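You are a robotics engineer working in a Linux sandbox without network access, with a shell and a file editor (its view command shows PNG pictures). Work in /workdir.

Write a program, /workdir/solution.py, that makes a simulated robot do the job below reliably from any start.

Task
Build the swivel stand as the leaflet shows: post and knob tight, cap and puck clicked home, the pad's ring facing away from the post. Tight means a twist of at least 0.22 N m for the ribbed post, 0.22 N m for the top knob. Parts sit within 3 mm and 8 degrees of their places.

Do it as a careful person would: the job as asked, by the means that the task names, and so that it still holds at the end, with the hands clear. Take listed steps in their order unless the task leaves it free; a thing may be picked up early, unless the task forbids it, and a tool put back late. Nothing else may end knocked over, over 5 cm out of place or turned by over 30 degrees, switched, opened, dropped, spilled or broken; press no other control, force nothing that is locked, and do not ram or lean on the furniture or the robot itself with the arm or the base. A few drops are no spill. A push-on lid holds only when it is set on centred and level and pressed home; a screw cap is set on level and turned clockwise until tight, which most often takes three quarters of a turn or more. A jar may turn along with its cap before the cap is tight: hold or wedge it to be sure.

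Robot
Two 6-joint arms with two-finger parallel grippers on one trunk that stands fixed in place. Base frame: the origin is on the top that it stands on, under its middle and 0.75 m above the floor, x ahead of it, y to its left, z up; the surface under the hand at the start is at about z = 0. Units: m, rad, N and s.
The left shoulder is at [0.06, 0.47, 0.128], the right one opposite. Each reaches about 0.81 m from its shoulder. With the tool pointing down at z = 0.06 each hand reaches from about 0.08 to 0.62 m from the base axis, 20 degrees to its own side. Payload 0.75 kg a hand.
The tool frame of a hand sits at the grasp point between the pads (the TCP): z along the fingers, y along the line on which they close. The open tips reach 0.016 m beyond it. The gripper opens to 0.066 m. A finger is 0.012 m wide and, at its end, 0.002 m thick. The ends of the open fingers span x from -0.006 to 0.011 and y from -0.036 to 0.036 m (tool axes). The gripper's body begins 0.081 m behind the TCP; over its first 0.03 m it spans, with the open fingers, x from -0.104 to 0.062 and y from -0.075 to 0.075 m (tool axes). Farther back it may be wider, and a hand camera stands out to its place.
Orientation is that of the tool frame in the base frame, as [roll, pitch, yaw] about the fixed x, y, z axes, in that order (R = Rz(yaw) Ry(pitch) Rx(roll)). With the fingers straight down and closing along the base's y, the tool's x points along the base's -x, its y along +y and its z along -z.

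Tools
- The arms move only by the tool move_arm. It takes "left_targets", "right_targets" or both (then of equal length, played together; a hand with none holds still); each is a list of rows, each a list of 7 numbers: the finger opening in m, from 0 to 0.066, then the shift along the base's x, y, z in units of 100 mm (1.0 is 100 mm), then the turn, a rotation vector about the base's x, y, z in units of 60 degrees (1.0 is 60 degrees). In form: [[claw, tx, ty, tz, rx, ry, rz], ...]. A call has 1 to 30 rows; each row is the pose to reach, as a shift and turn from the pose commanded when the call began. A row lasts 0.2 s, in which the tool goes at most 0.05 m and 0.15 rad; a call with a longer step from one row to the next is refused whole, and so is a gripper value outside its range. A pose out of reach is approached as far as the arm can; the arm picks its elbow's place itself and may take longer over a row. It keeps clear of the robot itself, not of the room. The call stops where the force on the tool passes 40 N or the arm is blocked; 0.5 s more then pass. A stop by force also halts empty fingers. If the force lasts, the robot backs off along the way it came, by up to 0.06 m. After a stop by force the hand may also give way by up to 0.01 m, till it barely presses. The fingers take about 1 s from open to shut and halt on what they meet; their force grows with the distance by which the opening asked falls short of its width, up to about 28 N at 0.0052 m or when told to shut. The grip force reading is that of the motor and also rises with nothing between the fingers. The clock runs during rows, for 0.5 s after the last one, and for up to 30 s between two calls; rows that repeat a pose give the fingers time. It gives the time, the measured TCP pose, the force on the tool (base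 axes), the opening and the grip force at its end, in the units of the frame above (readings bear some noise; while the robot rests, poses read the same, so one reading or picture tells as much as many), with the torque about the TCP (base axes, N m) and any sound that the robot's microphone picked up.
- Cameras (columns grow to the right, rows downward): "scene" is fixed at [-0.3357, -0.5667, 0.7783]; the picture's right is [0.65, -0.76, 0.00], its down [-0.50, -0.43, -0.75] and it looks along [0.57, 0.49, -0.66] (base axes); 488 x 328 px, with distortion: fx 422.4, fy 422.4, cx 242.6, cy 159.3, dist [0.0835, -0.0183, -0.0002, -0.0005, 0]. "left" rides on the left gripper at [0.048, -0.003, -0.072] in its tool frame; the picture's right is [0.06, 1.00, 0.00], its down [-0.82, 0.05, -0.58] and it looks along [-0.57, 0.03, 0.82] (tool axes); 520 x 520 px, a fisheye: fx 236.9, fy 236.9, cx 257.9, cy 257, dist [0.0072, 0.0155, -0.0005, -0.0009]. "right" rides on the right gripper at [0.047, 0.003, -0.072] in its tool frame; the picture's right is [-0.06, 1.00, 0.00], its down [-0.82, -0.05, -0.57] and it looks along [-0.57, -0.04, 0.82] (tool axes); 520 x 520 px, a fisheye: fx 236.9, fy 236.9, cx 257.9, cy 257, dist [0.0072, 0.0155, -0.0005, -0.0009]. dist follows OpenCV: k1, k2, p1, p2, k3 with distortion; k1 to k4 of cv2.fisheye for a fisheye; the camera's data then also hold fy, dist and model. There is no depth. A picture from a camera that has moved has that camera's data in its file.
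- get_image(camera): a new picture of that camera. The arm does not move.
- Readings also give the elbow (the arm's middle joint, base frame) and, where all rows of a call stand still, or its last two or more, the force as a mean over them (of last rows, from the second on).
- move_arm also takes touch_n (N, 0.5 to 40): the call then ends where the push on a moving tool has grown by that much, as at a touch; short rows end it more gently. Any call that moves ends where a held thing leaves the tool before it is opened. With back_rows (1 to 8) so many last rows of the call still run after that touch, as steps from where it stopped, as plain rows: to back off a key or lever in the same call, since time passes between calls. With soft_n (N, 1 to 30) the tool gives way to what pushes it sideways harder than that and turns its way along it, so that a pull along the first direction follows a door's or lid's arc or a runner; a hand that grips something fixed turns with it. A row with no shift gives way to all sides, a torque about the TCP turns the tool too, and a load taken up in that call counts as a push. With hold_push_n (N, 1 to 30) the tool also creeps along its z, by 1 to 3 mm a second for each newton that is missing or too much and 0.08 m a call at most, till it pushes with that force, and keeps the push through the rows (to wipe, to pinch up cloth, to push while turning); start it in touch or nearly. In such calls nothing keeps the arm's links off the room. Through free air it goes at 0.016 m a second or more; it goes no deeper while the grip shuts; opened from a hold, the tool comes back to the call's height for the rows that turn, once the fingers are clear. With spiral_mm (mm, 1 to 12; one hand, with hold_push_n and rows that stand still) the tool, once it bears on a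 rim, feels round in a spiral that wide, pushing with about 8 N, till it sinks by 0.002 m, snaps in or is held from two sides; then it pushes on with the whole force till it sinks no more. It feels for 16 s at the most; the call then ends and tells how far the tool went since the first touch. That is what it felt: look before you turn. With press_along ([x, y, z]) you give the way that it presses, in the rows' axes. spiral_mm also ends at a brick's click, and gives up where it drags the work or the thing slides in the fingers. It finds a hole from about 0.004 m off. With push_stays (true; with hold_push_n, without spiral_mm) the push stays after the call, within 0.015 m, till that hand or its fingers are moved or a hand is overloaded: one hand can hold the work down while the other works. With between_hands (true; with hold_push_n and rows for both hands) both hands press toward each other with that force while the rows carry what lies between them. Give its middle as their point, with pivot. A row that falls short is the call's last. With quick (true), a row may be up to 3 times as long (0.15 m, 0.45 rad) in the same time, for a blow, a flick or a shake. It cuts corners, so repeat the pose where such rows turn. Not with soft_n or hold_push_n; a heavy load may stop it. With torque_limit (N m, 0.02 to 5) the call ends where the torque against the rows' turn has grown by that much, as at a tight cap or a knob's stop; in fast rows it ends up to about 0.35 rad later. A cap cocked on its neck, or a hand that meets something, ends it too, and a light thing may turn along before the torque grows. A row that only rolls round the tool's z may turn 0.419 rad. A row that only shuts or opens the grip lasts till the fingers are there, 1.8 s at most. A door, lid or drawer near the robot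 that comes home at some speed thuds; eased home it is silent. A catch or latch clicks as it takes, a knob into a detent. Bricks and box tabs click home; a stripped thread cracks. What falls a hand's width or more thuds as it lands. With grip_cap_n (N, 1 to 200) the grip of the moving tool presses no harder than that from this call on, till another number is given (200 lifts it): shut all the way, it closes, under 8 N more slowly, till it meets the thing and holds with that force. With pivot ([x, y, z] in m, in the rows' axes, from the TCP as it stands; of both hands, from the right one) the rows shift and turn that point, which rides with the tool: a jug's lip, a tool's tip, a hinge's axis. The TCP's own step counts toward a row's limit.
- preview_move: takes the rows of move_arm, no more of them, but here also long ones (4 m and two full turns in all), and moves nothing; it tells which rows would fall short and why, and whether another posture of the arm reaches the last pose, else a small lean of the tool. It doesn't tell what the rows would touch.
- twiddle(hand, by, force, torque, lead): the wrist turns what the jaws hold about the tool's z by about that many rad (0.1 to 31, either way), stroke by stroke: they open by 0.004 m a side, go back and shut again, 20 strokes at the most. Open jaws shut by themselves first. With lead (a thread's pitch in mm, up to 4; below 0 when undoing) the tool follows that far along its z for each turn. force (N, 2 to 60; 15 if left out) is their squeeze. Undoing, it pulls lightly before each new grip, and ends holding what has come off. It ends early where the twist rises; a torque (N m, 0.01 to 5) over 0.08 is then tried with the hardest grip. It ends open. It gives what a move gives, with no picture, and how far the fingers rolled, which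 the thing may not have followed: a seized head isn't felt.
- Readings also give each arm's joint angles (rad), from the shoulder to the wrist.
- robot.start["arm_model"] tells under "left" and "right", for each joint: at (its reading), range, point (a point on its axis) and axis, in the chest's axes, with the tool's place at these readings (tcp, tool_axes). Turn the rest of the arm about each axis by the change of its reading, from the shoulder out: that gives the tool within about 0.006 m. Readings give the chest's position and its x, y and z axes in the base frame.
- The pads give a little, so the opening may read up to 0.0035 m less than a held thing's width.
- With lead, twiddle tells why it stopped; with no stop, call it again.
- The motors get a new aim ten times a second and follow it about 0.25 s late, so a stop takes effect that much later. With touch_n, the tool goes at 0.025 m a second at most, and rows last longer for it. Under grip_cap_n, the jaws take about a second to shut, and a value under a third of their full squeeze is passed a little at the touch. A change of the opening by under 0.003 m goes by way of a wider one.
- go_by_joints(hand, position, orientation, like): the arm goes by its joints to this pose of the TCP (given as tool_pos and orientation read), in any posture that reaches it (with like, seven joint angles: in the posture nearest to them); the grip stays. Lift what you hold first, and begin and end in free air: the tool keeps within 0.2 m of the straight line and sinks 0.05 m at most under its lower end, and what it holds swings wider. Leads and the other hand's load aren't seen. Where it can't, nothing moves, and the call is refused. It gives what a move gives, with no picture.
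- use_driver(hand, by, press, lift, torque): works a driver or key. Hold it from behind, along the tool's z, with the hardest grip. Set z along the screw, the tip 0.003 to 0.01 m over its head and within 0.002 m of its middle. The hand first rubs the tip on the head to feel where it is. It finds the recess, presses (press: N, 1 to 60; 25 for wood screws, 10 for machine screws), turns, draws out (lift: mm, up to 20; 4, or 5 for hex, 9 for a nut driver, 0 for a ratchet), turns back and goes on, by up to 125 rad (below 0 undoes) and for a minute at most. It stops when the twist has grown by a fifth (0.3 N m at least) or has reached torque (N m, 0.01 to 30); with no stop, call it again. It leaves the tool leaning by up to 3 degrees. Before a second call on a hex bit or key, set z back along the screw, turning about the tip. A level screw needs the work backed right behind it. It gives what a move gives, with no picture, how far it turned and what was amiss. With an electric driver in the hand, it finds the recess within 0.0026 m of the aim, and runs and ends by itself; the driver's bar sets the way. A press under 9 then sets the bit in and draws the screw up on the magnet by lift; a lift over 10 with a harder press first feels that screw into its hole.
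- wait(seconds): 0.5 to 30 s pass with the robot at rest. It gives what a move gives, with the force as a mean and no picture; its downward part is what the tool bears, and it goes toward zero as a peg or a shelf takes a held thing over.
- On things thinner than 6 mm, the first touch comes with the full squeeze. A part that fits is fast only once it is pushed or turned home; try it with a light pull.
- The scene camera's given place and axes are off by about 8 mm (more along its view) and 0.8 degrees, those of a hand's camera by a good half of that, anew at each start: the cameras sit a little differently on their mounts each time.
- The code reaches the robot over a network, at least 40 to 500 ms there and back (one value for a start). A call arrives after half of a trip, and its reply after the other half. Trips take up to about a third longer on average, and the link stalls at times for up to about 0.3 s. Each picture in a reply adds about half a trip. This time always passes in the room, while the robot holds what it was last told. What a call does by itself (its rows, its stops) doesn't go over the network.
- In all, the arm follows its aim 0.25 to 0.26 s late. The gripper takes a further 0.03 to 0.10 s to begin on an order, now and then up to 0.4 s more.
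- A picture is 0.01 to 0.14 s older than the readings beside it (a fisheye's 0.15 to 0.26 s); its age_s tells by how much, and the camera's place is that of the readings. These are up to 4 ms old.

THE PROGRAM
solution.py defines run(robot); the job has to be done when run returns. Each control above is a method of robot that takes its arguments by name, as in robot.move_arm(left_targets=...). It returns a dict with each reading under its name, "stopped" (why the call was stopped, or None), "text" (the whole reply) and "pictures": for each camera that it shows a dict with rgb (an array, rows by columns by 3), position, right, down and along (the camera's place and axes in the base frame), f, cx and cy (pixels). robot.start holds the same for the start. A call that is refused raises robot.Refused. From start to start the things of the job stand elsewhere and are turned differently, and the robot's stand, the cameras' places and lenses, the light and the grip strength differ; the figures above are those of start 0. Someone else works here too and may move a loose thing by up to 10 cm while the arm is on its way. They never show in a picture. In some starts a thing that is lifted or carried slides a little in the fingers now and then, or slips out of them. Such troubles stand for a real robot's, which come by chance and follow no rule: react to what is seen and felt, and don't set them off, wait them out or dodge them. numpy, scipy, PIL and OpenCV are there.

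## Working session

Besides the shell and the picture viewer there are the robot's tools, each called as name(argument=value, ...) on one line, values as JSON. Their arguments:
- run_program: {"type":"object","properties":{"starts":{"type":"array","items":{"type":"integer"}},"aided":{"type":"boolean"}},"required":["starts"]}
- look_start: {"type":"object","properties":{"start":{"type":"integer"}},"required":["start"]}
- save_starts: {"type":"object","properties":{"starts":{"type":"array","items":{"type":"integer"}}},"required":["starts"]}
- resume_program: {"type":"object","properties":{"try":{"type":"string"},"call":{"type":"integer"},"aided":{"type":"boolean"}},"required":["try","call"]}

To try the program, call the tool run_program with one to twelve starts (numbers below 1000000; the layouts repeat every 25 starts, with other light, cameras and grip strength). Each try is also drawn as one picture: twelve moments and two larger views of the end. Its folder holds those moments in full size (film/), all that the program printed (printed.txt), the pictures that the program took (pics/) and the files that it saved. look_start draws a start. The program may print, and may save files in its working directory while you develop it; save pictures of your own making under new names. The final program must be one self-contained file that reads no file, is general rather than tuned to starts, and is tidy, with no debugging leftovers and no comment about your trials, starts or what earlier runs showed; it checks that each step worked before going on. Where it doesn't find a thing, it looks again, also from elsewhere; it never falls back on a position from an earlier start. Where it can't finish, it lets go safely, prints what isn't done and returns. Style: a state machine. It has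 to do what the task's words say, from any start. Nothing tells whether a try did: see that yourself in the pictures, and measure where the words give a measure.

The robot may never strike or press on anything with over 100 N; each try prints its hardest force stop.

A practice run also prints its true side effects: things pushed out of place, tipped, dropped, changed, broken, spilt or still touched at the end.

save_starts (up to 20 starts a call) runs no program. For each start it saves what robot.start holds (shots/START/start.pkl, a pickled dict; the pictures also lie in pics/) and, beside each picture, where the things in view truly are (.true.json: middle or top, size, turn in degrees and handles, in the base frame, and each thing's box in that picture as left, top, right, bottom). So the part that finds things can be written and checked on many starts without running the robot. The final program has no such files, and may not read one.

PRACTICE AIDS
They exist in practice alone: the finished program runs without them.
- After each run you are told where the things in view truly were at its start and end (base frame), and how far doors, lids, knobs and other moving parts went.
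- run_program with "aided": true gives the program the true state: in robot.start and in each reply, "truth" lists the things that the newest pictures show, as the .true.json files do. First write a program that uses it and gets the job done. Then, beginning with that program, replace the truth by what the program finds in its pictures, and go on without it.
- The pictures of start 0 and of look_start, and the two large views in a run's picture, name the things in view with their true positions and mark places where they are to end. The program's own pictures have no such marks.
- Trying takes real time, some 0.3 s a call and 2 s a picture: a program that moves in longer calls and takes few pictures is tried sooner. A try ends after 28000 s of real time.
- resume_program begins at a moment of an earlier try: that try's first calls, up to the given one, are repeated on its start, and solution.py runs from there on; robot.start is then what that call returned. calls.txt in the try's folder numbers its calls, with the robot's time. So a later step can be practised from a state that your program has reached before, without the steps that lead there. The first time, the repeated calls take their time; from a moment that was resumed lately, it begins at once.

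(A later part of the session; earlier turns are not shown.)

```bash
cd /workdir && for f in src/*.py; do b=$(basename $f); diff -u tmp/src_036/$b $f; done
```

```text
--- tmp/src_036/b_shapes.py	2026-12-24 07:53:25.805297229 +0000
+++ src/b_shapes.py	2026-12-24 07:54:55.704291018 +0000
@@ -125,8 +125,8 @@
 
 
 def place_of(solids, T):
-    """The point of the table under the middle of a thing at the pose T."""
-    return (T - on_table(solids, T[:3, :3]))[:3, 3] * [1, 1, 0]
+    """The point under the middle of a thing at the pose T, on what it lies on."""
+    return (T - on_table(solids, T[:3, :3]))[:3, 3]
 
 
 POCKETS = [38.2 * rz(a * DEG)[:2, 0] for a in (45, 135, 225, 315)]
--- tmp/src_036/c_vision.py	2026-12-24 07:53:25.805627379 +0000
+++ src/c_vision.py	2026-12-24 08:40:37.046957031 +0000
@@ -11,6 +11,10 @@
 NO_MATCH = (0.45, None)  # A match is a score and a pose.
 
 
+def score_of(match):
+    return match[0]
+
+
 @dataclass(eq=False)
 class Body:
     """A rigid thing: its solids, and its pose on its parent (the table, another body or an arm)."""
--- tmp/src_036/e_world.py	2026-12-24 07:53:25.805845929 +0000
+++ src/e_world.py	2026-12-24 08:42:47.860987859 +0000
@@ -113,7 +113,7 @@
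     def lose(self, body):
         """The body is to be sought on the table; till it is found, the hands keep clear of where it was."""
         fall = body.T[2, 3] if isinstance(body.parent, Arm) else 0
-        if body.kind in TOPPLED and (body.parent or is_tilted(body.T)):
+        if body.kind != "plate" and (body.parent or is_tilted(body.T)):
             body.dropped = True
         self.put(body, None, shifted(body.T, -fall * UP), spread(4, 4))
         body.missed = True
@@ -228,7 +228,7 @@
                     gone += step
             tipped = norm(twist_between(present, body.local)[3:]) * isinstance(body.parent, Arm)
             fits.append((agreement(views, group, least=0) - 0.4 * tipped, body.local))
-        score, best = max(fits, key=lambda fit: fit[0])
+        score, best = max(fits, key=score_of)
         body.local = present
         if 1 - score > 0.8 * (1 - max(SEEN, fits[0][0])):
             return fits[0][0]
--- tmp/src_036/f_find.py	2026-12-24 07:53:25.806033540 +0000
+++ src/f_find.py	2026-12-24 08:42:47.859674757 +0000
@@ -10,6 +10,9 @@
            "socket": (0, 45, 90, 135)}
 WHITE_TO_TABLE = 1.25
 TALL = ("cradle", "socket", "post")
+# A part may fall onto the stand's base: the height of that face, bare and covered, and places on it.
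+PERCH_HEIGHTS = {"plate": 9.5 * MM, "cover": 26.5 * MM}
+PERCHES = [radius * MM * rz(a * DEG)[:, 0] for radius in (38, 52) for a in range(0, 360, 15)]
 
 
 def hidden_by(bodies, photo):
@@ -122,18 +125,18 @@
             yield np.r_[TABLE_LOW + CELL * np.array([row, column]), 0], yaws[matches[:, row, column].argmax()]
             cv2.circle(best, (int(column), int(row)), 10, 0, -1)
 
-    def best_photos(self, body, count=4):
+    def best_photos(self, body, perched):
         spots = body.T[:3, 3] + [[0, 0, 0.01], [0.012, 0, 0], [-0.006, 0.01, 0], [-0.006, -0.01, 0]]
 
         def merit(photo):
-            sight = apply(inverse(self.cameras[photo]), spots)
-            return sample(self.open[photo], photo.lens.project(sight), cv2.INTER_NEAREST).mean() ** 2 / norm(sight[0])
-        return [photo for photo in sorted(self.photos, key=merit, reverse=True)[:count] if merit(photo) > 0]
+            sight, usable = apply(inverse(self.cameras[photo]), spots), photo.free if perched else self.open[photo]
+            return sample(usable, photo.lens.project(sight), cv2.INTER_NEAREST).mean() ** 2 / norm(sight[0])
+        return list(filter(merit, sorted(self.photos, key=merit, reverse=True)[:6 if perched else 4]))
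 
-    def fit(self, body):
-        """Slide and turn the body onto the edges near it; gives how well it then explains the photos."""
-        photos, prior = self.best_photos(body), np.diag(spread(6, 15) ** 2)
+    def snap(self, body, photos, freedom):
+        """Move the body onto the edges near it; gives the edges found in each photo."""
         bodies = [body] + [other for other in self.known if norm(other.T[:2, 3] - body.T[:2, 3]) < 0.25]
+        prior = np.diag(freedom ** 2)
         for reach in (12, 6, 3, 2) if body.dropped else (6, 3, 2):
             views = {photo: find_edges(photo, [body], bodies, reach) for photo in photos}
             for _ in range(3):
@@ -141,6 +144,16 @@
                          for photo, edges in views.items()]
                 H, g = sum((t[0] for t in terms), np.zeros((6, 6))), sum((t[1] for t in terms), np.zeros(6))
                 body.local = nudged(body.local, -np.linalg.solve(np.eye(6) + prior @ H, prior @ g))
+        return views
+
+    def fit(self, body):
+        """Slide and turn the body onto its edges; gives how well it then explains the photos. Its colours
+        count only against the table."""
+        perched = place_of(body.solids, body.T)[2] > 5 * MM
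+        photos = self.best_photos(body, perched)
+        views = self.snap(body, photos, spread(6, 15))
+        if perched:
+            return agreement(views, [body], least=0)
         outline = np.mean([agreement({photo: views[photo]}, [body], 1.5, 0) for photo in photos] or 0)
         paint = np.mean([self.likeness(body, photo) for photo in photos] or 0)
         body.detail = outline, paint  # DEV
@@ -176,10 +189,41 @@
                 trial = replace(body, local=shifted(on_table(body.solids, rz(yaw) @ R), place))
                 fits.append((self.fit(trial) + 0.005 * trial.T[:3, 2] @ body.T[:3, 2], trial.T))
                 self.trials.append((fits[-1][0], trial))  # DEV
-            score, T = max(fits, key=lambda fit: fit[0])
+            score, T = max(fits, key=score_of)
             place = place_of(body.solids, T)
         return score, T
 
+    def gap(self, body, T):
+        return clearance(apply(T, surface_points(body.solids)), self.known)
+
+    def has_room(self, body, T):
+        """Whether the body can be at T without lying in a known one."""
+        foot = place_of(body.solids, T) + 5 * MM * UP
+        return body.kind in SCENERY or self.gap(body, T) > -8 * MM and clearance(foot[None], self.known) > 1.5 * MM
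+
+    def fit_lean(self, body, match):
+        """A better match for an upright body that leans on something beside it, else the given one."""
+        T = match[1]
+        if has_toppled(T) or self.gap(body, T) > 5 * MM:
+            return match
+        trial, place, fits = replace(body, local=T), place_of(body.solids, T), []
+        photos = self.best_photos(trial, True)
+        level = agreement(self.snap(trial, photos, spread(6, 15)), [trial], least=0)
+        for heading in np.arange(0, 360, 45) * DEG:
+            trial.local = shifted(on_table(body.solids, turn(18 * DEG * rz(heading)[:, 0]) @ T[:3, :3]), place)
+            score = agreement(self.snap(trial, photos, spread(6, 15, 4, 10)), [trial], least=0)
+            note("      lean", level, score, tilt_of(trial.T) / DEG, self.has_room(body, trial.T))  # DEV
+            if score > level + 0.12 and is_tilted(trial.T) and self.has_room(body, trial.T):
+                fits.append((score, trial.T))
+        return max(fits, key=score_of, default=match)
+
+    def find_perched(self, body, middle):
+        """The best match for the body on the face of the stand's base that has this middle."""
+        rough = [self.best_fit(replace(body, dropped=False), middle + perch, 0) for perch in PERCHES]
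+        places = [place_of(body.solids, T) for _, T in sorted(rough, key=score_of) if self.has_room(body, T)]
+        fits = [self.fit_lean(body, self.best_fit(body, place, 0)) for place in places[-8:]]
+        return max((fit for fit in fits if self.has_room(body, fit[1])), key=score_of, default=NO_MATCH)
+
     def find(self, wanted):
         """A match for as many of the wanted bodies as can be made out."""
         spots, fits = [], {}
@@ -188,7 +232,7 @@
                 score, T = self.best_fit(sought, place, yaw)
                 spot = next((k for k, p in enumerate(spots) if norm(p - T[:2, 3]) < 0.02), len(spots))
                 spots[spot:spot + 1] = spots[spot:spot + 1] or [T[:2, 3]]
-                if score > fits.get((kind, spot), NO_MATCH)[0]:
+                if score > fits.get((kind, spot), NO_MATCH)[0] and self.has_room(sought, T):
                     fits[kind, spot] = score, T
         scores = np.array([[fits.get((body.kind, k), (0,))[0] for k in range(len(spots))] for body in wanted])
         self.fits = fits  # DEV
--- tmp/src_036/h_task.py	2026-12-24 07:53:25.806062880 +0000
+++ src/h_task.py	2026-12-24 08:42:47.860529728 +0000
@@ -82,11 +82,10 @@
         world, known = self.world, self.world.without(self.world.missed())
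         for k, (score, T) in Search(known, photos).find([world.lumped(body) for body in bodies]).items():
             body, score = bodies[k], score - per_metre * norm((T - bodies[k].T)[:2, 3])
-            if clearance(apply(T, surface_points(body.solids)), known) > -8 * MM or body.kind in SCENERY:
-                if score > least:
-                    world.put(body, None, T, spread(4, 4))
-                elif score > body.hunch[0]:
-                    body.hunch = score, T
+            if score > least:
+                world.put(body, None, T, spread(4, 4))
+            elif score > score_of(body.hunch):
+                body.hunch = score, T
 
     def photograph(self, arm):
         photo, mate = arm.photograph(), self.mate(arm)
--- tmp/src_036/i_job.py	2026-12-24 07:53:25.806100370 +0000
+++ src/i_job.py	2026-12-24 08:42:47.861643180 +0000
@@ -123,28 +123,36 @@
 
     def search(self):
         """Look from one place after another, the nearest first, until the missed thing is found. If it shows
-        plainly from none of them, the best hunch will do."""
-        body = self.world.missed()[0]
+        plainly from none of them, it may have fallen onto the stand; the best hunch will then do."""
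+        world, photos = self.world, self.clues
+        body, plate = world.missed()[0], self.part("plate")
         views = [(arm, hand_pose(arm.hand, *view)) for arm in self.arms for view in VIEWS]
         for arm, view in sorted(views, key=lambda v: norm(apply(v[1], (-0.08, 0, 0.2)) - body.T[:3, 3])):
-            if body.missed and clearance(apply(view, hand_points(OPEN)), self.world.bodies) > 0.03:
+            if body.missed and clearance(apply(view, hand_points(OPEN)), world.bodies) > 0.03:
                 self.park(self.mate(arm))
                 self.travel(arm, view, OPEN)
                 self.look(arm)
+                photos = photos + self.clues[-1:]
+        if body.missed and body.dropped and not plate.missed:
+            face = plate.T[:3, 3] + PERCH_HEIGHTS["cover" if self.part("cover").parent else "plate"] * UP
+            perched = Search(world.without(world.missed()), photos).find_perched(body, face)
+            note("   perch", perched[0], body.hunch[0])  # DEV
+            body.hunch, self.clues = max(body.hunch, perched, key=score_of), photos
         if body.hunch is not NO_MATCH:
-            self.world.put(body, None, body.hunch[1], spread(4, 4))
+            world.put(body, None, body.hunch[1], spread(4, 4))
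         if body.missed:
             print(f"The {body.kind} can't be found.")
         return self.finish if body.missed else self.plan
 
     def inspect(self):
-        """Look at a dropped part from the side as well, to be sure which way up it lies."""
+        """Look at a dropped part from the side as well, to be sure how it lies."""
         body, photos = self.world.dropped()[0], self.clues
         across = 3 * cross(body.T[:3, 2], UP)
         for arm in self.arms:
             self.park(self.mate(arm))
             photos = photos + self.side_photos(arm, body, across)
-        body.local = T = Search(self.others(body), photos).best_fit(body, place_of(body.solids, body.T), 0)[1]
+        search, place = Search(self.others(body), photos), place_of(body.solids, body.T)
+        body.local = T = search.fit_lean(body, search.best_fit(body, place, yaw_of(body.T)))[1]
         if body.kind in HOLE_WIDTHS and not hole_is_below(body, photos):
             T = tipped(body.solids, T, np.pi)
         self.world.put(body, None, T, spread(3, 4))
```

```bash
cd /workdir && cat src/f_find.py
```

```text
# ---------------------------------------------------------------- finding parts on the table

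CELL = 2 * MM
# The turns (degrees) at which a kind's footprint is sought, and further ones that give the same footprint.
FOOTPRINT_TURNS = {"collar": range(0, 360, 10), "link": range(0, 180, 6), "socket": range(0, 180, 30),
                   "holder": range(0, 180, 6), "leaflet": range(-20, 21, 2)}
ALIASES = {"plate": range(0, 90, 15), "stand": range(0, 360, 15), "link": (0, 180), "holder": (0, 180),
           "socket": (0, 45, 90, 135)}
WHITE_TO_TABLE = 1.25
TALL = ("cradle", "socket", "post")
# A part may fall onto the stand's base: the height of that face, bare and covered, and places on it.
PERCH_HEIGHTS = {"plate": 9.5 * MM, "cover": 26.5 * MM}
PERCHES = [radius * MM * rz(a * DEG)[:, 0] for radius in (38, 52) for a in range(0, 360, 15)]


def hidden_by(bodies, photo):
    """Which pixels of the photo the bodies cover."""
    camera, size = photo.camera, photo.free.shape[0]
    pixels = np.indices((size // 2, size // 2))[::-1].reshape(2, -1).T * 2 + 0.5
    depth = cast(bodies, camera[:3, 3], photo.lens.rays(pixels) @ camera[:3, :3].T)[0]
    covered = np.isfinite(depth).astype(np.uint8).reshape(size // 2, -1)
    return cv2.dilate(cv2.resize(covered, (size, size), interpolation=cv2.INTER_NEAREST), np.ones((5, 5), np.uint8))


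def attitudes(body):
    """The turns that a body may have besides the one that its footprint tells."""
    aliases = ALIASES.get("stand" if len(body.solids) > len(SHAPES[body.kind]) else body.kind, (0,))
    rests = [(0, 0)] + (TOPPLED.get(body.kind, []) if body.dropped else [])
    return [rz(yaw * DEG) @ ry(tilt * DEG) @ rz(spin * DEG) for tilt, spin in rests
            for yaw in (range(0, 360, 30) if tilt % 180 else aliases)]


def footprint(solids, T):
    """A template that rewards clutter under the thing and bare table round it."""
    half = int(abs(apply(T, corners(solids))[:, :2]).max() / CELL) + 6
    grid = (np.indices((2 * half + 1,) * 2).reshape(2, -1).T - half) * CELL
    depth = cast([Body("", solids, T)], 20 * UP, unit(np.c_[grid, np.full(len(grid), -20.0)]))[0]
    inside = np.isfinite(depth).reshape(2 * half + 1, -1).astype(np.float32)
    near, far = (cv2.dilate(inside, cv2.getStructuringElement(cv2.MORPH_ELLIPSE, (n, n))) for n in (3, 11))
    return (inside / inside.sum() - (far - near) / (far - near).sum()) / 2


def dimmest(body, bodies, photos):
    """The least brightness in the photos of a disc's top, against that of the table round it."""
    ring, ratios = np.array([rz(a * DEG)[:, 0] for a in range(0, 360, 15)]), [1.0]
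    top, beside = apply(body.T, (6 * ring + 12 * UP) * MM), apply(body.T, 32 * MM * ring)
    for photo in photos:
        eye, levels = photo.camera[:3, 3], []
        for points in (top, beside):
            pixels = photo.lens.project(apply(inverse(photo.camera), points))
            plain = (photo.shows(pixels) & (cast(bodies, eye, unit(points - eye))[0] > norm(points - eye) - 0.01)
                     & ((sample(photo.clutter, pixels) > 0.5) == (points is top)))
            levels += [np.median(sample(photo.colour, pixels)[plain, 2])] if plain.mean() > 0.5 else []
        if len(levels) == 2 and unit(eye - body.T[:3, 3])[2] > 0.3:
            ratios.append(levels[0] / levels[1] / WHITE_TO_TABLE)
    return min(ratios)


def ring_is_in_front(pad, photos):
    """Whether the pad's ring is on the face where it is taken to be; near and square views count most."""
    middle, circle = 76 * MM * UP, np.array([ry(a * DEG)[:, 0] for a in range(0, 360, 15)])
    spots, votes = middle + np.arange(8, 32)[:, None, None] * MM * circle, 0
    for photo in photos:
        eye = apply(inverse(pad.T), photo.camera[:3, 3]) - middle
        pixels = photo.lens.project(apply(inverse(photo.camera) @ pad.T, spots))
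        levels = sample(photo.colour, pixels)[..., 0]
        ring_shows = np.median(levels.max(0)) > 1.4 * np.median(levels)
        weight = (eye[1] / (eye @ eye)) ** 2 * photo.shows(pixels).mean() ** 8
        votes += weight if ring_shows == (eye[1] < 0) else -weight
    return votes > 0


def hole_is_below(body, photos):
    """Whether the part's underside is the end that it is taken to be; near and square views count most."""
    spots, votes = np.mgrid[-6:6.1:0.5, -6:6.1:0.5, :1].T[0] * MM, 0
    for photo in photos:
        eye = apply(inverse(body.T), photo.camera[:3, 3])
        end = body.corners[:, 2].max() if eye[2] > 0 else 0
        pixels = photo.lens.project(apply(inverse(photo.camera) @ body.T, spots + end * UP))
        levels = sample(photo.colour, pixels).sum(2)
        width = 0.5 * (levels.min(1) < 0.55 * np.percentile(levels, 80)).sum()
        weight = (eye[2] / (eye @ eye)) ** 2 * photo.shows(pixels).all()
        note("      hole", "top" if end else "foot", width, weight)  # DEV
        votes += weight if (width > HOLE_WIDTHS[body.kind]) == (eye[2] < 0) else -weight
    return votes >= 0


class Search:
    """Looks for parts in what some photos show besides the bodies already known."""

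    def __init__(self, known, photos):
        self.known, self.photos = known, photos
        self.trials = []  # DEV
        self.cameras = {photo: photo.camera for photo in photos}
        self.open = {photo: photo.free & ~hidden_by(known, photo) for photo in photos}
        self.low, self.high = self.occupancy(5 * MM), self.occupancy(18 * MM)

    def occupancy(self, height):
        """A plan of the table at that height: 1 for clutter, -1 for none and 0 where no photo tells."""
        xs, ys = map(np.arange, TABLE_LOW, TABLE_HIGH, (CELL, CELL))
        grid = np.stack(np.meshgrid(xs, ys, [height], indexing="ij"), -1)[:, :, 0]
        total = weights = 0
        for photo, camera in self.cameras.items():
            points = apply(inverse(camera), grid)
            pixels = photo.lens.project(points)
            steepness = np.minimum(camera[2, 3] / norm(points), 0.85)
            weight = sample(self.open[photo], pixels, cv2.INTER_NEAREST) * steepness ** 4
            total, weights = total + weight * sample(photo.clutter, pixels), weights + weight
        sure = np.clip((total / (weights + 1e-9) - 0.55) / 0.25, -1, 1)
        return (sure * np.minimum(1, weights / 0.08) * on_free_table(grid)).astype(np.float32)

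    def guesses(self, body, count):
        """The places and turns at which the clutter looks most like the body's footprint."""
        kind, solids = body.kind, body.solids
        plan, yaws = self.high if kind in TALL else self.low, np.array(FOOTPRINT_TURNS.get(kind, (0,))) * DEG
        matches = np.array([cv2.filter2D(plan, -1, footprint(solids, on_table(solids, rz(yaw))),
                                         borderType=cv2.BORDER_CONSTANT) for yaw in yaws])
        best = matches.max(0)
        for _ in range(count):
            row, column = np.unravel_index(best.argmax(), best.shape)
            if best[row, column] < 0.35:
                return
            yield np.r_[TABLE_LOW + CELL * np.array([row, column]), 0], yaws[matches[:, row, column].argmax()]
            cv2.circle(best, (int(column), int(row)), 10, 0, -1)

    def best_photos(self, body, perched):
        spots = body.T[:3, 3] + [[0, 0, 0.01], [0.012, 0, 0], [-0.006, 0.01, 0], [-0.006, -0.01, 0]]

        def merit(photo):
            sight, usable = apply(inverse(self.cameras[photo]), spots), photo.free if perched else self.open[photo]
            return sample(usable, photo.lens.project(sight), cv2.INTER_NEAREST).mean() ** 2 / norm(sight[0])
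        return list(filter(merit, sorted(self.photos, key=merit, reverse=True)[:6 if perched else 4]))

    def snap(self, body, photos, freedom):
        """Move the body onto the edges near it; gives the edges found in each photo."""
        bodies = [body] + [other for other in self.known if norm(other.T[:2, 3] - body.T[:2, 3]) < 0.25]
        prior = np.diag(freedom ** 2)
        for reach in (12, 6, 3, 2) if body.dropped else (6, 3, 2):
            views = {photo: find_edges(photo, [body], bodies, reach) for photo in photos}
            for _ in range(3):
                terms = [edges[body].normal_equations(self.cameras[photo], body.T, reach / 2)
                         for photo, edges in views.items()]
                H, g = sum((t[0] for t in terms), np.zeros((6, 6))), sum((t[1] for t in terms), np.zeros(6))
                body.local = nudged(body.local, -np.linalg.solve(np.eye(6) + prior @ H, prior @ g))
        return views

    def fit(self, body):
        """Slide and turn the body onto its edges; gives how well it then explains the photos. Its colours
        count only against the table."""
        perched = place_of(body.solids, body.T)[2] > 5 * MM
        photos = self.best_photos(body, perched)
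        views = self.snap(body, photos, spread(6, 15))
        if perched:
            return agreement(views, [body], least=0)
        outline = np.mean([agreement({photo: views[photo]}, [body], 1.5, 0) for photo in photos] or 0)
        paint = np.mean([self.likeness(body, photo) for photo in photos] or 0)
        body.detail = outline, paint  # DEV
        return (outline + paint) / 2

    def likeness(self, body, photo):
        """How well (0 to 1) the colours on and round the body suit its paints."""
        camera = self.cameras[photo]
        outline = photo.lens.project(apply(inverse(camera) @ body.T, body.corners))
        low, high = (np.clip(a, 0, len(photo.free) - 1).astype(int) for a in (outline.min(0) - 7, outline.max(0) + 7))
        window = np.s_[low[1]:high[1] + 1, low[0]:high[0] + 1]
        pixels = np.mgrid[window][::-1].transpose(1, 2, 0)
        rays = photo.lens.rays(pixels.reshape(-1, 2)) @ camera[:3, :3].T
        paint = cast([body], camera[:3, 3], rays)[1].reshape(pixels.shape[:2])
        red, green, blue = cv2.split(photo.colour[window])
        clutter, usable = photo.clutter[window], self.open[photo][window] > 0
        near, far = (cv2.dilate((paint > 0).astype(np.uint8), np.ones((n, n), np.uint8)) > 0 for n in (3, 11))
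        dark, reddish = np.clip((0.95 - red) / 0.2, 0, 1), np.clip(red / (green + 0.01) - 1.8, 0, 1)
        bright = np.clip((red - 0.6) / 0.3, 0, 1) * clutter * (1 - reddish)
        white = np.exp(-0.5 * ((blue - 1.13) / 0.14) ** 2)
        looks = {DARK: dark, DARK_SIDE: dark, WHITE: bright * (0.4 + 0.6 * white), STEEL: bright * (1 - 0.3 * white),
                 RED: reddish, CREAM: bright, CREAM_SIDE: bright}
        suits = np.select([paint == kind for kind in looks], list(looks.values()), -1)
        on, beside = usable & (suits >= 0), usable & far & ~near
        return suits[on].sum() / (on.sum() + 1) * (1 - clutter[beside].sum() / (beside.sum() + 1))

    def best_fit(self, body, place, yaw):
        """The score and pose of the body's best attitude about a place. Between attitudes that look alike, the
        way up that it last had decides. A dropped body is tried again where the best one has got to."""
        fits = []
        for _ in range(1 + body.dropped):
            for R in attitudes(body):
                trial = replace(body, local=shifted(on_table(body.solids, rz(yaw) @ R), place))
                fits.append((self.fit(trial) + 0.005 * trial.T[:3, 2] @ body.T[:3, 2], trial.T))
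                self.trials.append((fits[-1][0], trial))  # DEV
            score, T = max(fits, key=score_of)
            place = place_of(body.solids, T)
        return score, T

    def gap(self, body, T):
        return clearance(apply(T, surface_points(body.solids)), self.known)

    def has_room(self, body, T):
        """Whether the body can be at T without lying in a known one."""
        foot = place_of(body.solids, T) + 5 * MM * UP
        return body.kind in SCENERY or self.gap(body, T) > -8 * MM and clearance(foot[None], self.known) > 1.5 * MM

    def fit_lean(self, body, match):
        """A better match for an upright body that leans on something beside it, else the given one."""
        T = match[1]
        if has_toppled(T) or self.gap(body, T) > 5 * MM:
            return match
        trial, place, fits = replace(body, local=T), place_of(body.solids, T), []
        photos = self.best_photos(trial, True)
        level = agreement(self.snap(trial, photos, spread(6, 15)), [trial], least=0)
        for heading in np.arange(0, 360, 45) * DEG:
            trial.local = shifted(on_table(body.solids, turn(18 * DEG * rz(heading)[:, 0]) @ T[:3, :3]), place)
            score = agreement(self.snap(trial, photos, spread(6, 15, 4, 10)), [trial], least=0)
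            note("      lean", level, score, tilt_of(trial.T) / DEG, self.has_room(body, trial.T))  # DEV
            if score > level + 0.12 and is_tilted(trial.T) and self.has_room(body, trial.T):
                fits.append((score, trial.T))
        return max(fits, key=score_of, default=match)

    def find_perched(self, body, middle):
        """The best match for the body on the face of the stand's base that has this middle."""
        rough = [self.best_fit(replace(body, dropped=False), middle + perch, 0) for perch in PERCHES]
        places = [place_of(body.solids, T) for _, T in sorted(rough, key=score_of) if self.has_room(body, T)]
        fits = [self.fit_lean(body, self.best_fit(body, place, 0)) for place in places[-8:]]
        return max((fit for fit in fits if self.has_room(body, fit[1])), key=score_of, default=NO_MATCH)

    def find(self, wanted):
        """A match for as many of the wanted bodies as can be made out."""
        spots, fits = [], {}
        for kind, sought in {body.kind: body for body in wanted}.items():
            for place, yaw in self.guesses(sought, len(wanted) + 3):
                score, T = self.best_fit(sought, place, yaw)
                spot = next((k for k, p in enumerate(spots) if norm(p - T[:2, 3]) < 0.02), len(spots))
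                spots[spot:spot + 1] = spots[spot:spot + 1] or [T[:2, 3]]
                if score > fits.get((kind, spot), NO_MATCH)[0] and self.has_room(sought, T):
                    fits[kind, spot] = score, T
        scores = np.array([[fits.get((body.kind, k), (0,))[0] for k in range(len(spots))] for body in wanted])
        self.fits = fits  # DEV
        note("   search", [(wanted[i].kind, round(float(scores[i, k]), 2)) for i, k in zip(*linear_sum_assignment(-scores))])  # DEV
        return {i: fits[wanted[i].kind, k] for i, k in zip(*linear_sum_assignment(-scores)) if scores[i, k] > 0}
```

```bash
cd /workdir && cat src/i_job.py; cat tmp/p3.py tmp/p4.py
```

```text
# ---------------------------------------------------------------- the state machine

SMALL = ("slug",) * 4 + ("trim", "glide", "glide", "puck", "cap", "knob")
# Things are sought in these rounds, the large ones first.
KIT = (SCENERY, ("plate", "cover", "collar", "link"), SMALL + ("post", "cradle", "socket"))
SITES = [p for p in itertools.product(np.arange(0.18, 0.27, 0.01), np.arange(-0.06, 0.02, 0.01), [0])
         if norm(p[:2] - SHOULDER["right"][:2]) < 0.495 and norm(p[:2] - SHOULDER["left"][:2]) < 0.53]
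KEEP_OUT = {"slug": 0.086, "cover": 0.08, "trim": 0.09, "post": 0.11, "link": 0.13, "socket": 0.13}
MOST_TRIES = 14


def upright_at(places):
    return [pose(place, rz(a * DEG)) for place in places for a in ANY_TURN]


class Job(Fitter):
    """Each state is a method that does its work and gives the next state."""

    def __init__(self, robot):
        super().__init__(robot)
        self.site, self.move, self.overview = None, None, []

    @property
    def step(self):
        return next((step for step in self.steps if not step.done), None)

    def loose(self):
        return [body for body in self.others(self.part("plate")) if body.kind in GRIPS]

    def blockers(self, site):
        gaps = {body: norm(apply(body.T, surface_points(body.solids))[:, :2] - site[:2]).min() for body in self.loose()}
        return [body for body, gap in gaps.items() if gap < KEEP_OUT.get(body.kind, 0.105)]

    def free_places(self, body, arms, lying):
        """Poses for the body on one free spot after another, the roomiest and nearest first. They are upright
        unless it had toppled where it was lying."""
        others = self.others(body) + [Body("site", [disc(110, 0, 20, DARK)], pose(self.site))]
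        outline, start = surface_points(body.solids), body.T[:3, 3]
        rest = lying[:3, :3] if has_toppled(lying) else np.eye(3)
        turned = [on_table(body.solids, rz(a * DEG) @ rest) for a in ANY_TURN]
        enough = norm(apply(turned[0], outline)[:, :2]).max() + 0.04

        def merit(spot):
            room, head_room = clearance(spot[None], others, enough), clearance(spot[None] + 0.11 * UP, others, 0.15)
            return 12 * room + 4 * head_room - norm(spot - start)

        spots, offered = [SHOULDER[arm.hand] * [1, 1, 0] + reach * rz(SIDE[arm.hand] * bearing)[:, 0] for arm in arms
                          for reach in np.arange(0.26, 0.48, 0.03) for bearing in np.arange(0, 1.4, 0.08)], [start]
        for spot in sorted(spots, key=merit, reverse=True):
            if len(offered) <= 8 and norm(np.array(offered) - spot).min() > 0.06:
                offered.append(spot)
                yield [shifted(T, spot) for T in turned if clearance(apply(T, outline) + spot, others) > 0.015]

    def plan_aside(self, body):
        """A move of the body to a free spot, or else of a neighbour that may be in the way."""
        gaps = {other: norm(other.T[:2, 3] - body.T[:2, 3]) for other in self.loose() if other.kind != "pad"}
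        crowd = [other for other in sorted(gaps, key=gaps.get) if gaps[other] < 0.11]
        moves = (self.plan_move(other, places) for other in crowd if self.plan_move(other, [other.T])
                 for places in self.free_places(other, self.arms, other.T))
        return next(filter(None, moves), None)

    def plan_righting(self, body):
        """A move that tips a toppled part up, or else one that lays it so that the next move can."""
        spots, angle = list(self.free_places(body, self.arms, body.T)), min(tilt_of(body.T), 2 * max(LEANS) * DEG)
        direct = ([tipped(body.solids, T, angle) for T in places] for places in spots)
        handy = ([T for T in places if self.plan_move(replace(body, local=T), [tipped(body.solids, T, angle)])]
                 for places in spots)
        return next(filter(None, (self.plan_move(body, goals) for goals in itertools.chain(direct, handy))), None)

    def reopen_popped(self):
        """If fewer parts are clicked home than should be, the likeliest one is to be pressed again."""
        home = [step for step in reversed(self.steps) if step.fixing == "clicks" and step.done]
        suspect = min(home, key=lambda step: step.silent_presses, default=None)
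        if home and self.sounds.count("snap") - self.sounds.count("pop") < len(home) and suspect.silent_presses < 2:
            suspect.done = False

    # ---- states

    def survey(self):
        world, photos = self.world, self.overview
        self.park(self.arms[1])
        for arm in self.arms:
            for view in VIEWS:
                self.travel(arm, hand_pose(arm.hand, *view))
                photos.append(self.photograph(arm))
            self.park(arm)
        world.calibrate(photos)
        for kind in sum(KIT, ()):
            world.lose(Body(kind, SHAPES[kind], pose()))
        self.stow_pad(Body("pad", SHAPES["pad"], pose()))
        for rounds, least in (([SMALL + ("plate", "cover")], 0.45), (KIT, 0.6)):
            for body in world.bodies:
                body.missed = not body.parent
            for kinds in rounds:
                self.locate([body for body in world.bodies if body.kind in kinds], photos, least)
            for photo in photos:
                world.absorb([photo])
        return self.plan

    def tell_ring(self):
        holder = self.part("holder")
        if not ring_is_in_front(self.part("pad"), self.overview):
            self.world.put(holder, None, holder.T @ pose(R=rz(np.pi)), spread(2, 2))
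        return self.tell_puck

    def tell_puck(self):
        """The puck is shaped much like a slug, but it is white from every side, and steel only where it mirrors
        a lamp. Discs that leave a doubt are looked at from the side."""
        world = self.world
        discs = [body for body in world.bodies if body.kind in ("slug", "puck")]
        whiteness = {body: dimmest(body, world.bodies, self.overview) for body in discs}
        for arm, body in itertools.product(self.arms, sorted(discs, key=whiteness.get)):
            if min(whiteness[body], sorted(whiteness.values())[-2]) > 0.68:
                whiteness[body] = min(whiteness[body], dimmest(body, world.bodies, self.side_photos(arm, body)))
        note("   whiteness", [(body.kind, round(float(w), 2)) for body, w in whiteness.items()])  # DEV
        puck, whitest = self.part("puck"), max(discs, key=whiteness.get)
        for body, T in ((puck, whitest.T), (whitest, puck.T)):
            world.put(body, None, T, spread(2, 2))
        self.overview = []
        return self.plan

    def search(self):
        """Look from one place after another, the nearest first, until the missed thing is found. If it shows
        plainly from none of them, it may have fallen onto the stand; the best hunch will then do."""
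        world, photos = self.world, self.clues
        body, plate = world.missed()[0], self.part("plate")
        views = [(arm, hand_pose(arm.hand, *view)) for arm in self.arms for view in VIEWS]
        for arm, view in sorted(views, key=lambda v: norm(apply(v[1], (-0.08, 0, 0.2)) - body.T[:3, 3])):
            if body.missed and clearance(apply(view, hand_points(OPEN)), world.bodies) > 0.03:
                self.park(self.mate(arm))
                self.travel(arm, view, OPEN)
                self.look(arm)
                photos = photos + self.clues[-1:]
        if body.missed and body.dropped and not plate.missed:
            face = plate.T[:3, 3] + PERCH_HEIGHTS["cover" if self.part("cover").parent else "plate"] * UP
            perched = Search(world.without(world.missed()), photos).find_perched(body, face)
            note("   perch", perched[0], body.hunch[0])  # DEV
            body.hunch, self.clues = max(body.hunch, perched, key=score_of), photos
        if body.hunch is not NO_MATCH:
            world.put(body, None, body.hunch[1], spread(4, 4))
        if body.missed:
            print(f"The {body.kind} can't be found.")
        return self.finish if body.missed else self.plan

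    def inspect(self):
        """Look at a dropped part from the side as well, to be sure how it lies."""
        body, photos = self.world.dropped()[0], self.clues
        across = 3 * cross(body.T[:3, 2], UP)
        for arm in self.arms:
            self.park(self.mate(arm))
            photos = photos + self.side_photos(arm, body, across)
        search, place = Search(self.others(body), photos), place_of(body.solids, body.T)
        body.local = T = search.fit_lean(body, search.best_fit(body, place, yaw_of(body.T)))[1]
        if body.kind in HOLE_WIDTHS and not hole_is_below(body, photos):
            T = tipped(body.solids, T, np.pi)
        self.world.put(body, None, T, spread(3, 4))
        note("   inspected", body.kind, tilt_of(T) / DEG, T[:3, 2], place_of(body.solids, T) * 1e3, true_of(body.kind, T[:3, 3]))  # DEV
        body.dropped = False
        return self.plan

    def plan(self):
        checkpoint(self, "plan")  # DEV
        self.reopen_popped()
        plate, step = self.part("plate"), self.step
        if self.world.missed():
            return self.search
        if self.world.dropped():
            return self.inspect
        if self.overview:
            return self.tell_ring
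        if step is None or max(step.setbacks, step.moves) > MOST_TRIES:
            return self.finish
        if self.site is None:
            self.site = min(map(np.array, SITES), key=lambda p: len(self.blockers(p)) + norm(p - (0.21, -0.01, 0)))
        if norm(plate.T[:3, 3] - self.site) > 0.022:
            body = (self.blockers(self.site) + [plate])[0]
            self.move = self.plan_move(plate, self.stand_goals(self.site)) if body is plate else None
        else:
            goals, spares = self.goals(step), [body for body in self.loose() if body.kind == step.kind]
            body = step.body = step.body or min(spares, key=lambda spare: norm((spare.T - goals[0])[:3, 3]))
            self.move = self.plan_righting(body) if has_toppled(body.T) else self.plan_move(body, goals, step)
        self.move, step.moves = self.move or self.plan_aside(body), step.moves + 1
        if self.move:
            return self.take
        if not body.parent:
            self.world.lose(body)
        raise Setback(f"the {body.kind} can't be gripped where it seems to be")

    def take(self):
        move, step = self.move, self.move.step
        self.grasp(move)
        move.sounds_before = len(self.sounds)
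        if step and step.fixing != "rests" and step.sits(above=step.entries[0] - 1.5):
            move.seat, move.eyes = step.nearest_seat(move.body.local), (move.arm,)
            return self.tighten if step.fixing == "screws" else self.click
        self.lift(move)
        return self.fit if step else self.put_down

    def put_down(self):
        self.park(self.mate(self.move.arm))
        self.set_down(self.move.arm, self.move.body, self.move.goals)
        note("   set down", truth_offset(self.move.body))  # DEV
        return self.plan

    def put_back(self):
        """Return the held part to where it lay, or to a free spot, so that it can be gripped anew."""
        move = self.move
        if move.body.kind == "pad":
            move.step = replace(PAD_IN_HOLDER, body=move.body)
            return self.fit
        free = clearance(apply(move.origin, surface_points(move.body.solids)), self.others(move.body)) > 0.01
        places = next(self.free_places(move.body, [move.arm], move.origin))
        move.step, move.goals = None, [move.origin] + places if free else places
        return self.put_down

    def fit(self):
        checkpoint(self, "fit")  # DEV
        move = self.move
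        if move.step in self.steps and (move.tries > 2 or self.part("plate").missed or not move.held_well()):
            return self.put_back
        self.bring(move)
        self.insert(move)
        return {"rests": self.let_go, "screws": self.tighten, "clicks": self.click}[move.step.fixing]

    def tighten(self):
        self.screw(self.move)
        return self.let_go

    def click(self):
        move = self.move
        for force in (12, 19, 26):
            if not self.has_clicked(move):
                move.arm.press(force)
                note("   press", force, move.arm.T[2, 3] * 1e3, move.arm.reply[move.arm.hand + "_force"])  # DEV
        if not self.has_clicked(move):
            if self.held(move.arm):
                raise Setback(f"the {move.body.kind} does not click")
            move.step.silent_presses += 1
        return self.let_go

    def let_go(self):
        move, carrier = self.move, self.part(self.move.step.carrier)
        if move.body.kind == "socket":
            move.seat = pose(move.seat[:3, 3])  # It is the same either way round, and the pad's turn counts from it.
        if move.slipped:
            self.world.put(move.body, carrier, move.seat, spread(1, 4, 2, 3))
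        else:
            move.arm.press(5 if move.step.fixing == "clicks" else 0)
            self.release(move.arm, move.body, carrier, move.seat)
        return self.check

    def check(self):
        """Look whether the part sits. One that has slipped may well be elsewhere, so it has to show plainly."""
        move = self.move
        body, step, least = move.body, move.step, 0.55 if move.slipped else 0.2
        stuck = [move.seat @ pose(height * MM * UP, ry(sag * DEG))
                 for height in np.arange(0, step.entries[-1] + 3, 4) for sag in {0, step.sag}]
        seen = self.look(*move.eyes, guesses={body: (stuck + strayed(body)[0], spread(1, 4, 2, 3))},
                         doubted=body if move.slipped else None)
        note("   seen", seen[body], twist_between(move.seat, body.local) * 1e3, true_of(body.kind, body.T[:3, 3]))  # DEV
        if seen[body] < least and seen[self.part("plate")] > 0.2:
            self.world.lose(body)
        if seen[body] < least or not step.sits():
            raise Setback(f"the {step.name} does not sit right")
        step.done = step.fixing == "rests" or not move.slipped
        return self.plan

    def recover(self):
        """Get the hands clear and look; then go on with the part that is still held, if any."""
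        move, step = self.move, self.step or self.steps[-1]
        step.setbacks += 1
        if step.setbacks > MOST_TRIES + 3:
            return self.finish
        over_seat = move and move.step and move.eyes and self.held(move.arm) and norm(self.offset(move)[:2]) < 8 * MM
        for arm in self.arms:
            self.get_clear(arm)
        if not self.world.bodies:
            return self.survey
        if over_seat and not self.held(move.arm):
            move.slipped = True
            return self.let_go
        self.look(*self.arms)
        if not move or not self.held(move.arm):
            return self.plan
        move.tries += 1
        return self.fit if move.step else self.put_back if move.tries > 2 else self.put_down

    def finish(self):
        """Set down whatever is still held, and take the hands away."""
        for arm in self.arms:
            load = self.held(arm)
            if load:
                arm.sink(load.T[2, 3] + 5 * MM)
                self.release(arm, load, None, load.T)
        for arm in self.arms:
            self.park(arm)

    def work(self, state):
        while state:
            try:
                state = state()
            except (Setback, ValueError, self.arms[0].robot.Refused) as trouble:
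                note("SETBACK", trouble)  # DEV
                if False:  # DEV
                    print(f"Setback: {trouble}.")  # DEDENT
                state = None if state == self.finish else self.recover


def run(robot):
    job = Job(robot)
    job.work(job.survey)
    undone = [step.name for step in job.steps if not step.done]
    print(f"Not done: {', '.join(undone)}." if undone else "The stand is built.")
"perch finder on recorded drops: start ck last"
import sys; sys.path.insert(0,'/workdir')
import dev
from dev import *
class Perch(Job): pass
dev.Perch=Perch
def case(d,n,m):
    f=f'tmp/case_{d}_{n}.pkl'
    if os.path.exists(f): return pickle.load(open(f,'rb'))
    J=pickle.load(open(f'runs/{d}/ck_{n}.pkl','rb')); R=Replay('runs/'+d,n); b=J.move.body; P=list(J.clues); W=J.world
    if not b.missed: W.lose(b)
    for a in J.arms: a.robot=R
    for k,name,kw,r in R.L[n+1:m+1]:
        if name!='get_image': J.arms['right' in str(kw.keys())+str(kw.get('hand'))].read(r); continue
        R.n=k-1; P.append(J.photograph(J.arms[kw['camera']=='right'])); W.absorb(P[-1:])
        for o in W.missed(): o.missed=o is b
    for a in J.arms: a.robot=None
    pickle.dump((J,b,P),open(f,'wb')); return J,b,P
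if __name__=='__main__':
  for c in sys.argv[1:]:
    d,n,m=c.split(':'); J,b,P=case('040_start'+d,int(n),int(m)); W=J.world; p=J.part('plate'); b.dropped=True
    S=Search(W.without(W.missed()),P); t=time.time(); s,T=S.find_perched(b,p.T[:3,3]+PERCH_HEIGHTS['cover' if J.part('cover').parent else 'plate']*UP)
    print(c,b.kind,len(P),round(s,2),T is not None and (place_of(b.solids,T)-p.T[:3,3])*1e3,T is not None and round(tilt_of(T)/DEG),f'{time.time()-t:.0f}s',flush=True)
import sys; sys.path.insert(0,'/workdir/tmp')
from p3 import *
for c in sys.argv[1:]:
    d,n,m=c.split(':'); J,b,P=case('040_start'+d,int(n),int(m)); W=J.world; p=J.part('plate'); b.dropped=True
    S=Search(W.without(W.missed()),P); F=S.find([b])
    for k in range(len(P)-2): Search(S.known,P[k:k+3]).find([b])
    if F:
        s,T=S.fit_lean(b,S.best_fit(b,place_of(b.solids,F[0][1]),yaw_of(F[0][1]))); print(c,b.kind,len(P),round(s,2),(place_of(b.solids,T)-p.T[:3,3])*1e3,round(tilt_of(T)/DEG)); W.put(b,None,T,spread(1)); print('grip',bool(J.plan_move(b,J.goals(J.step),J.step)),bool(J.plan_aside(b)))
```

```bash
cd /workdir && export OPENBLAS_NUM_THREADS=1 && python tmp/endv.py 038
```

```text
(no output)
```

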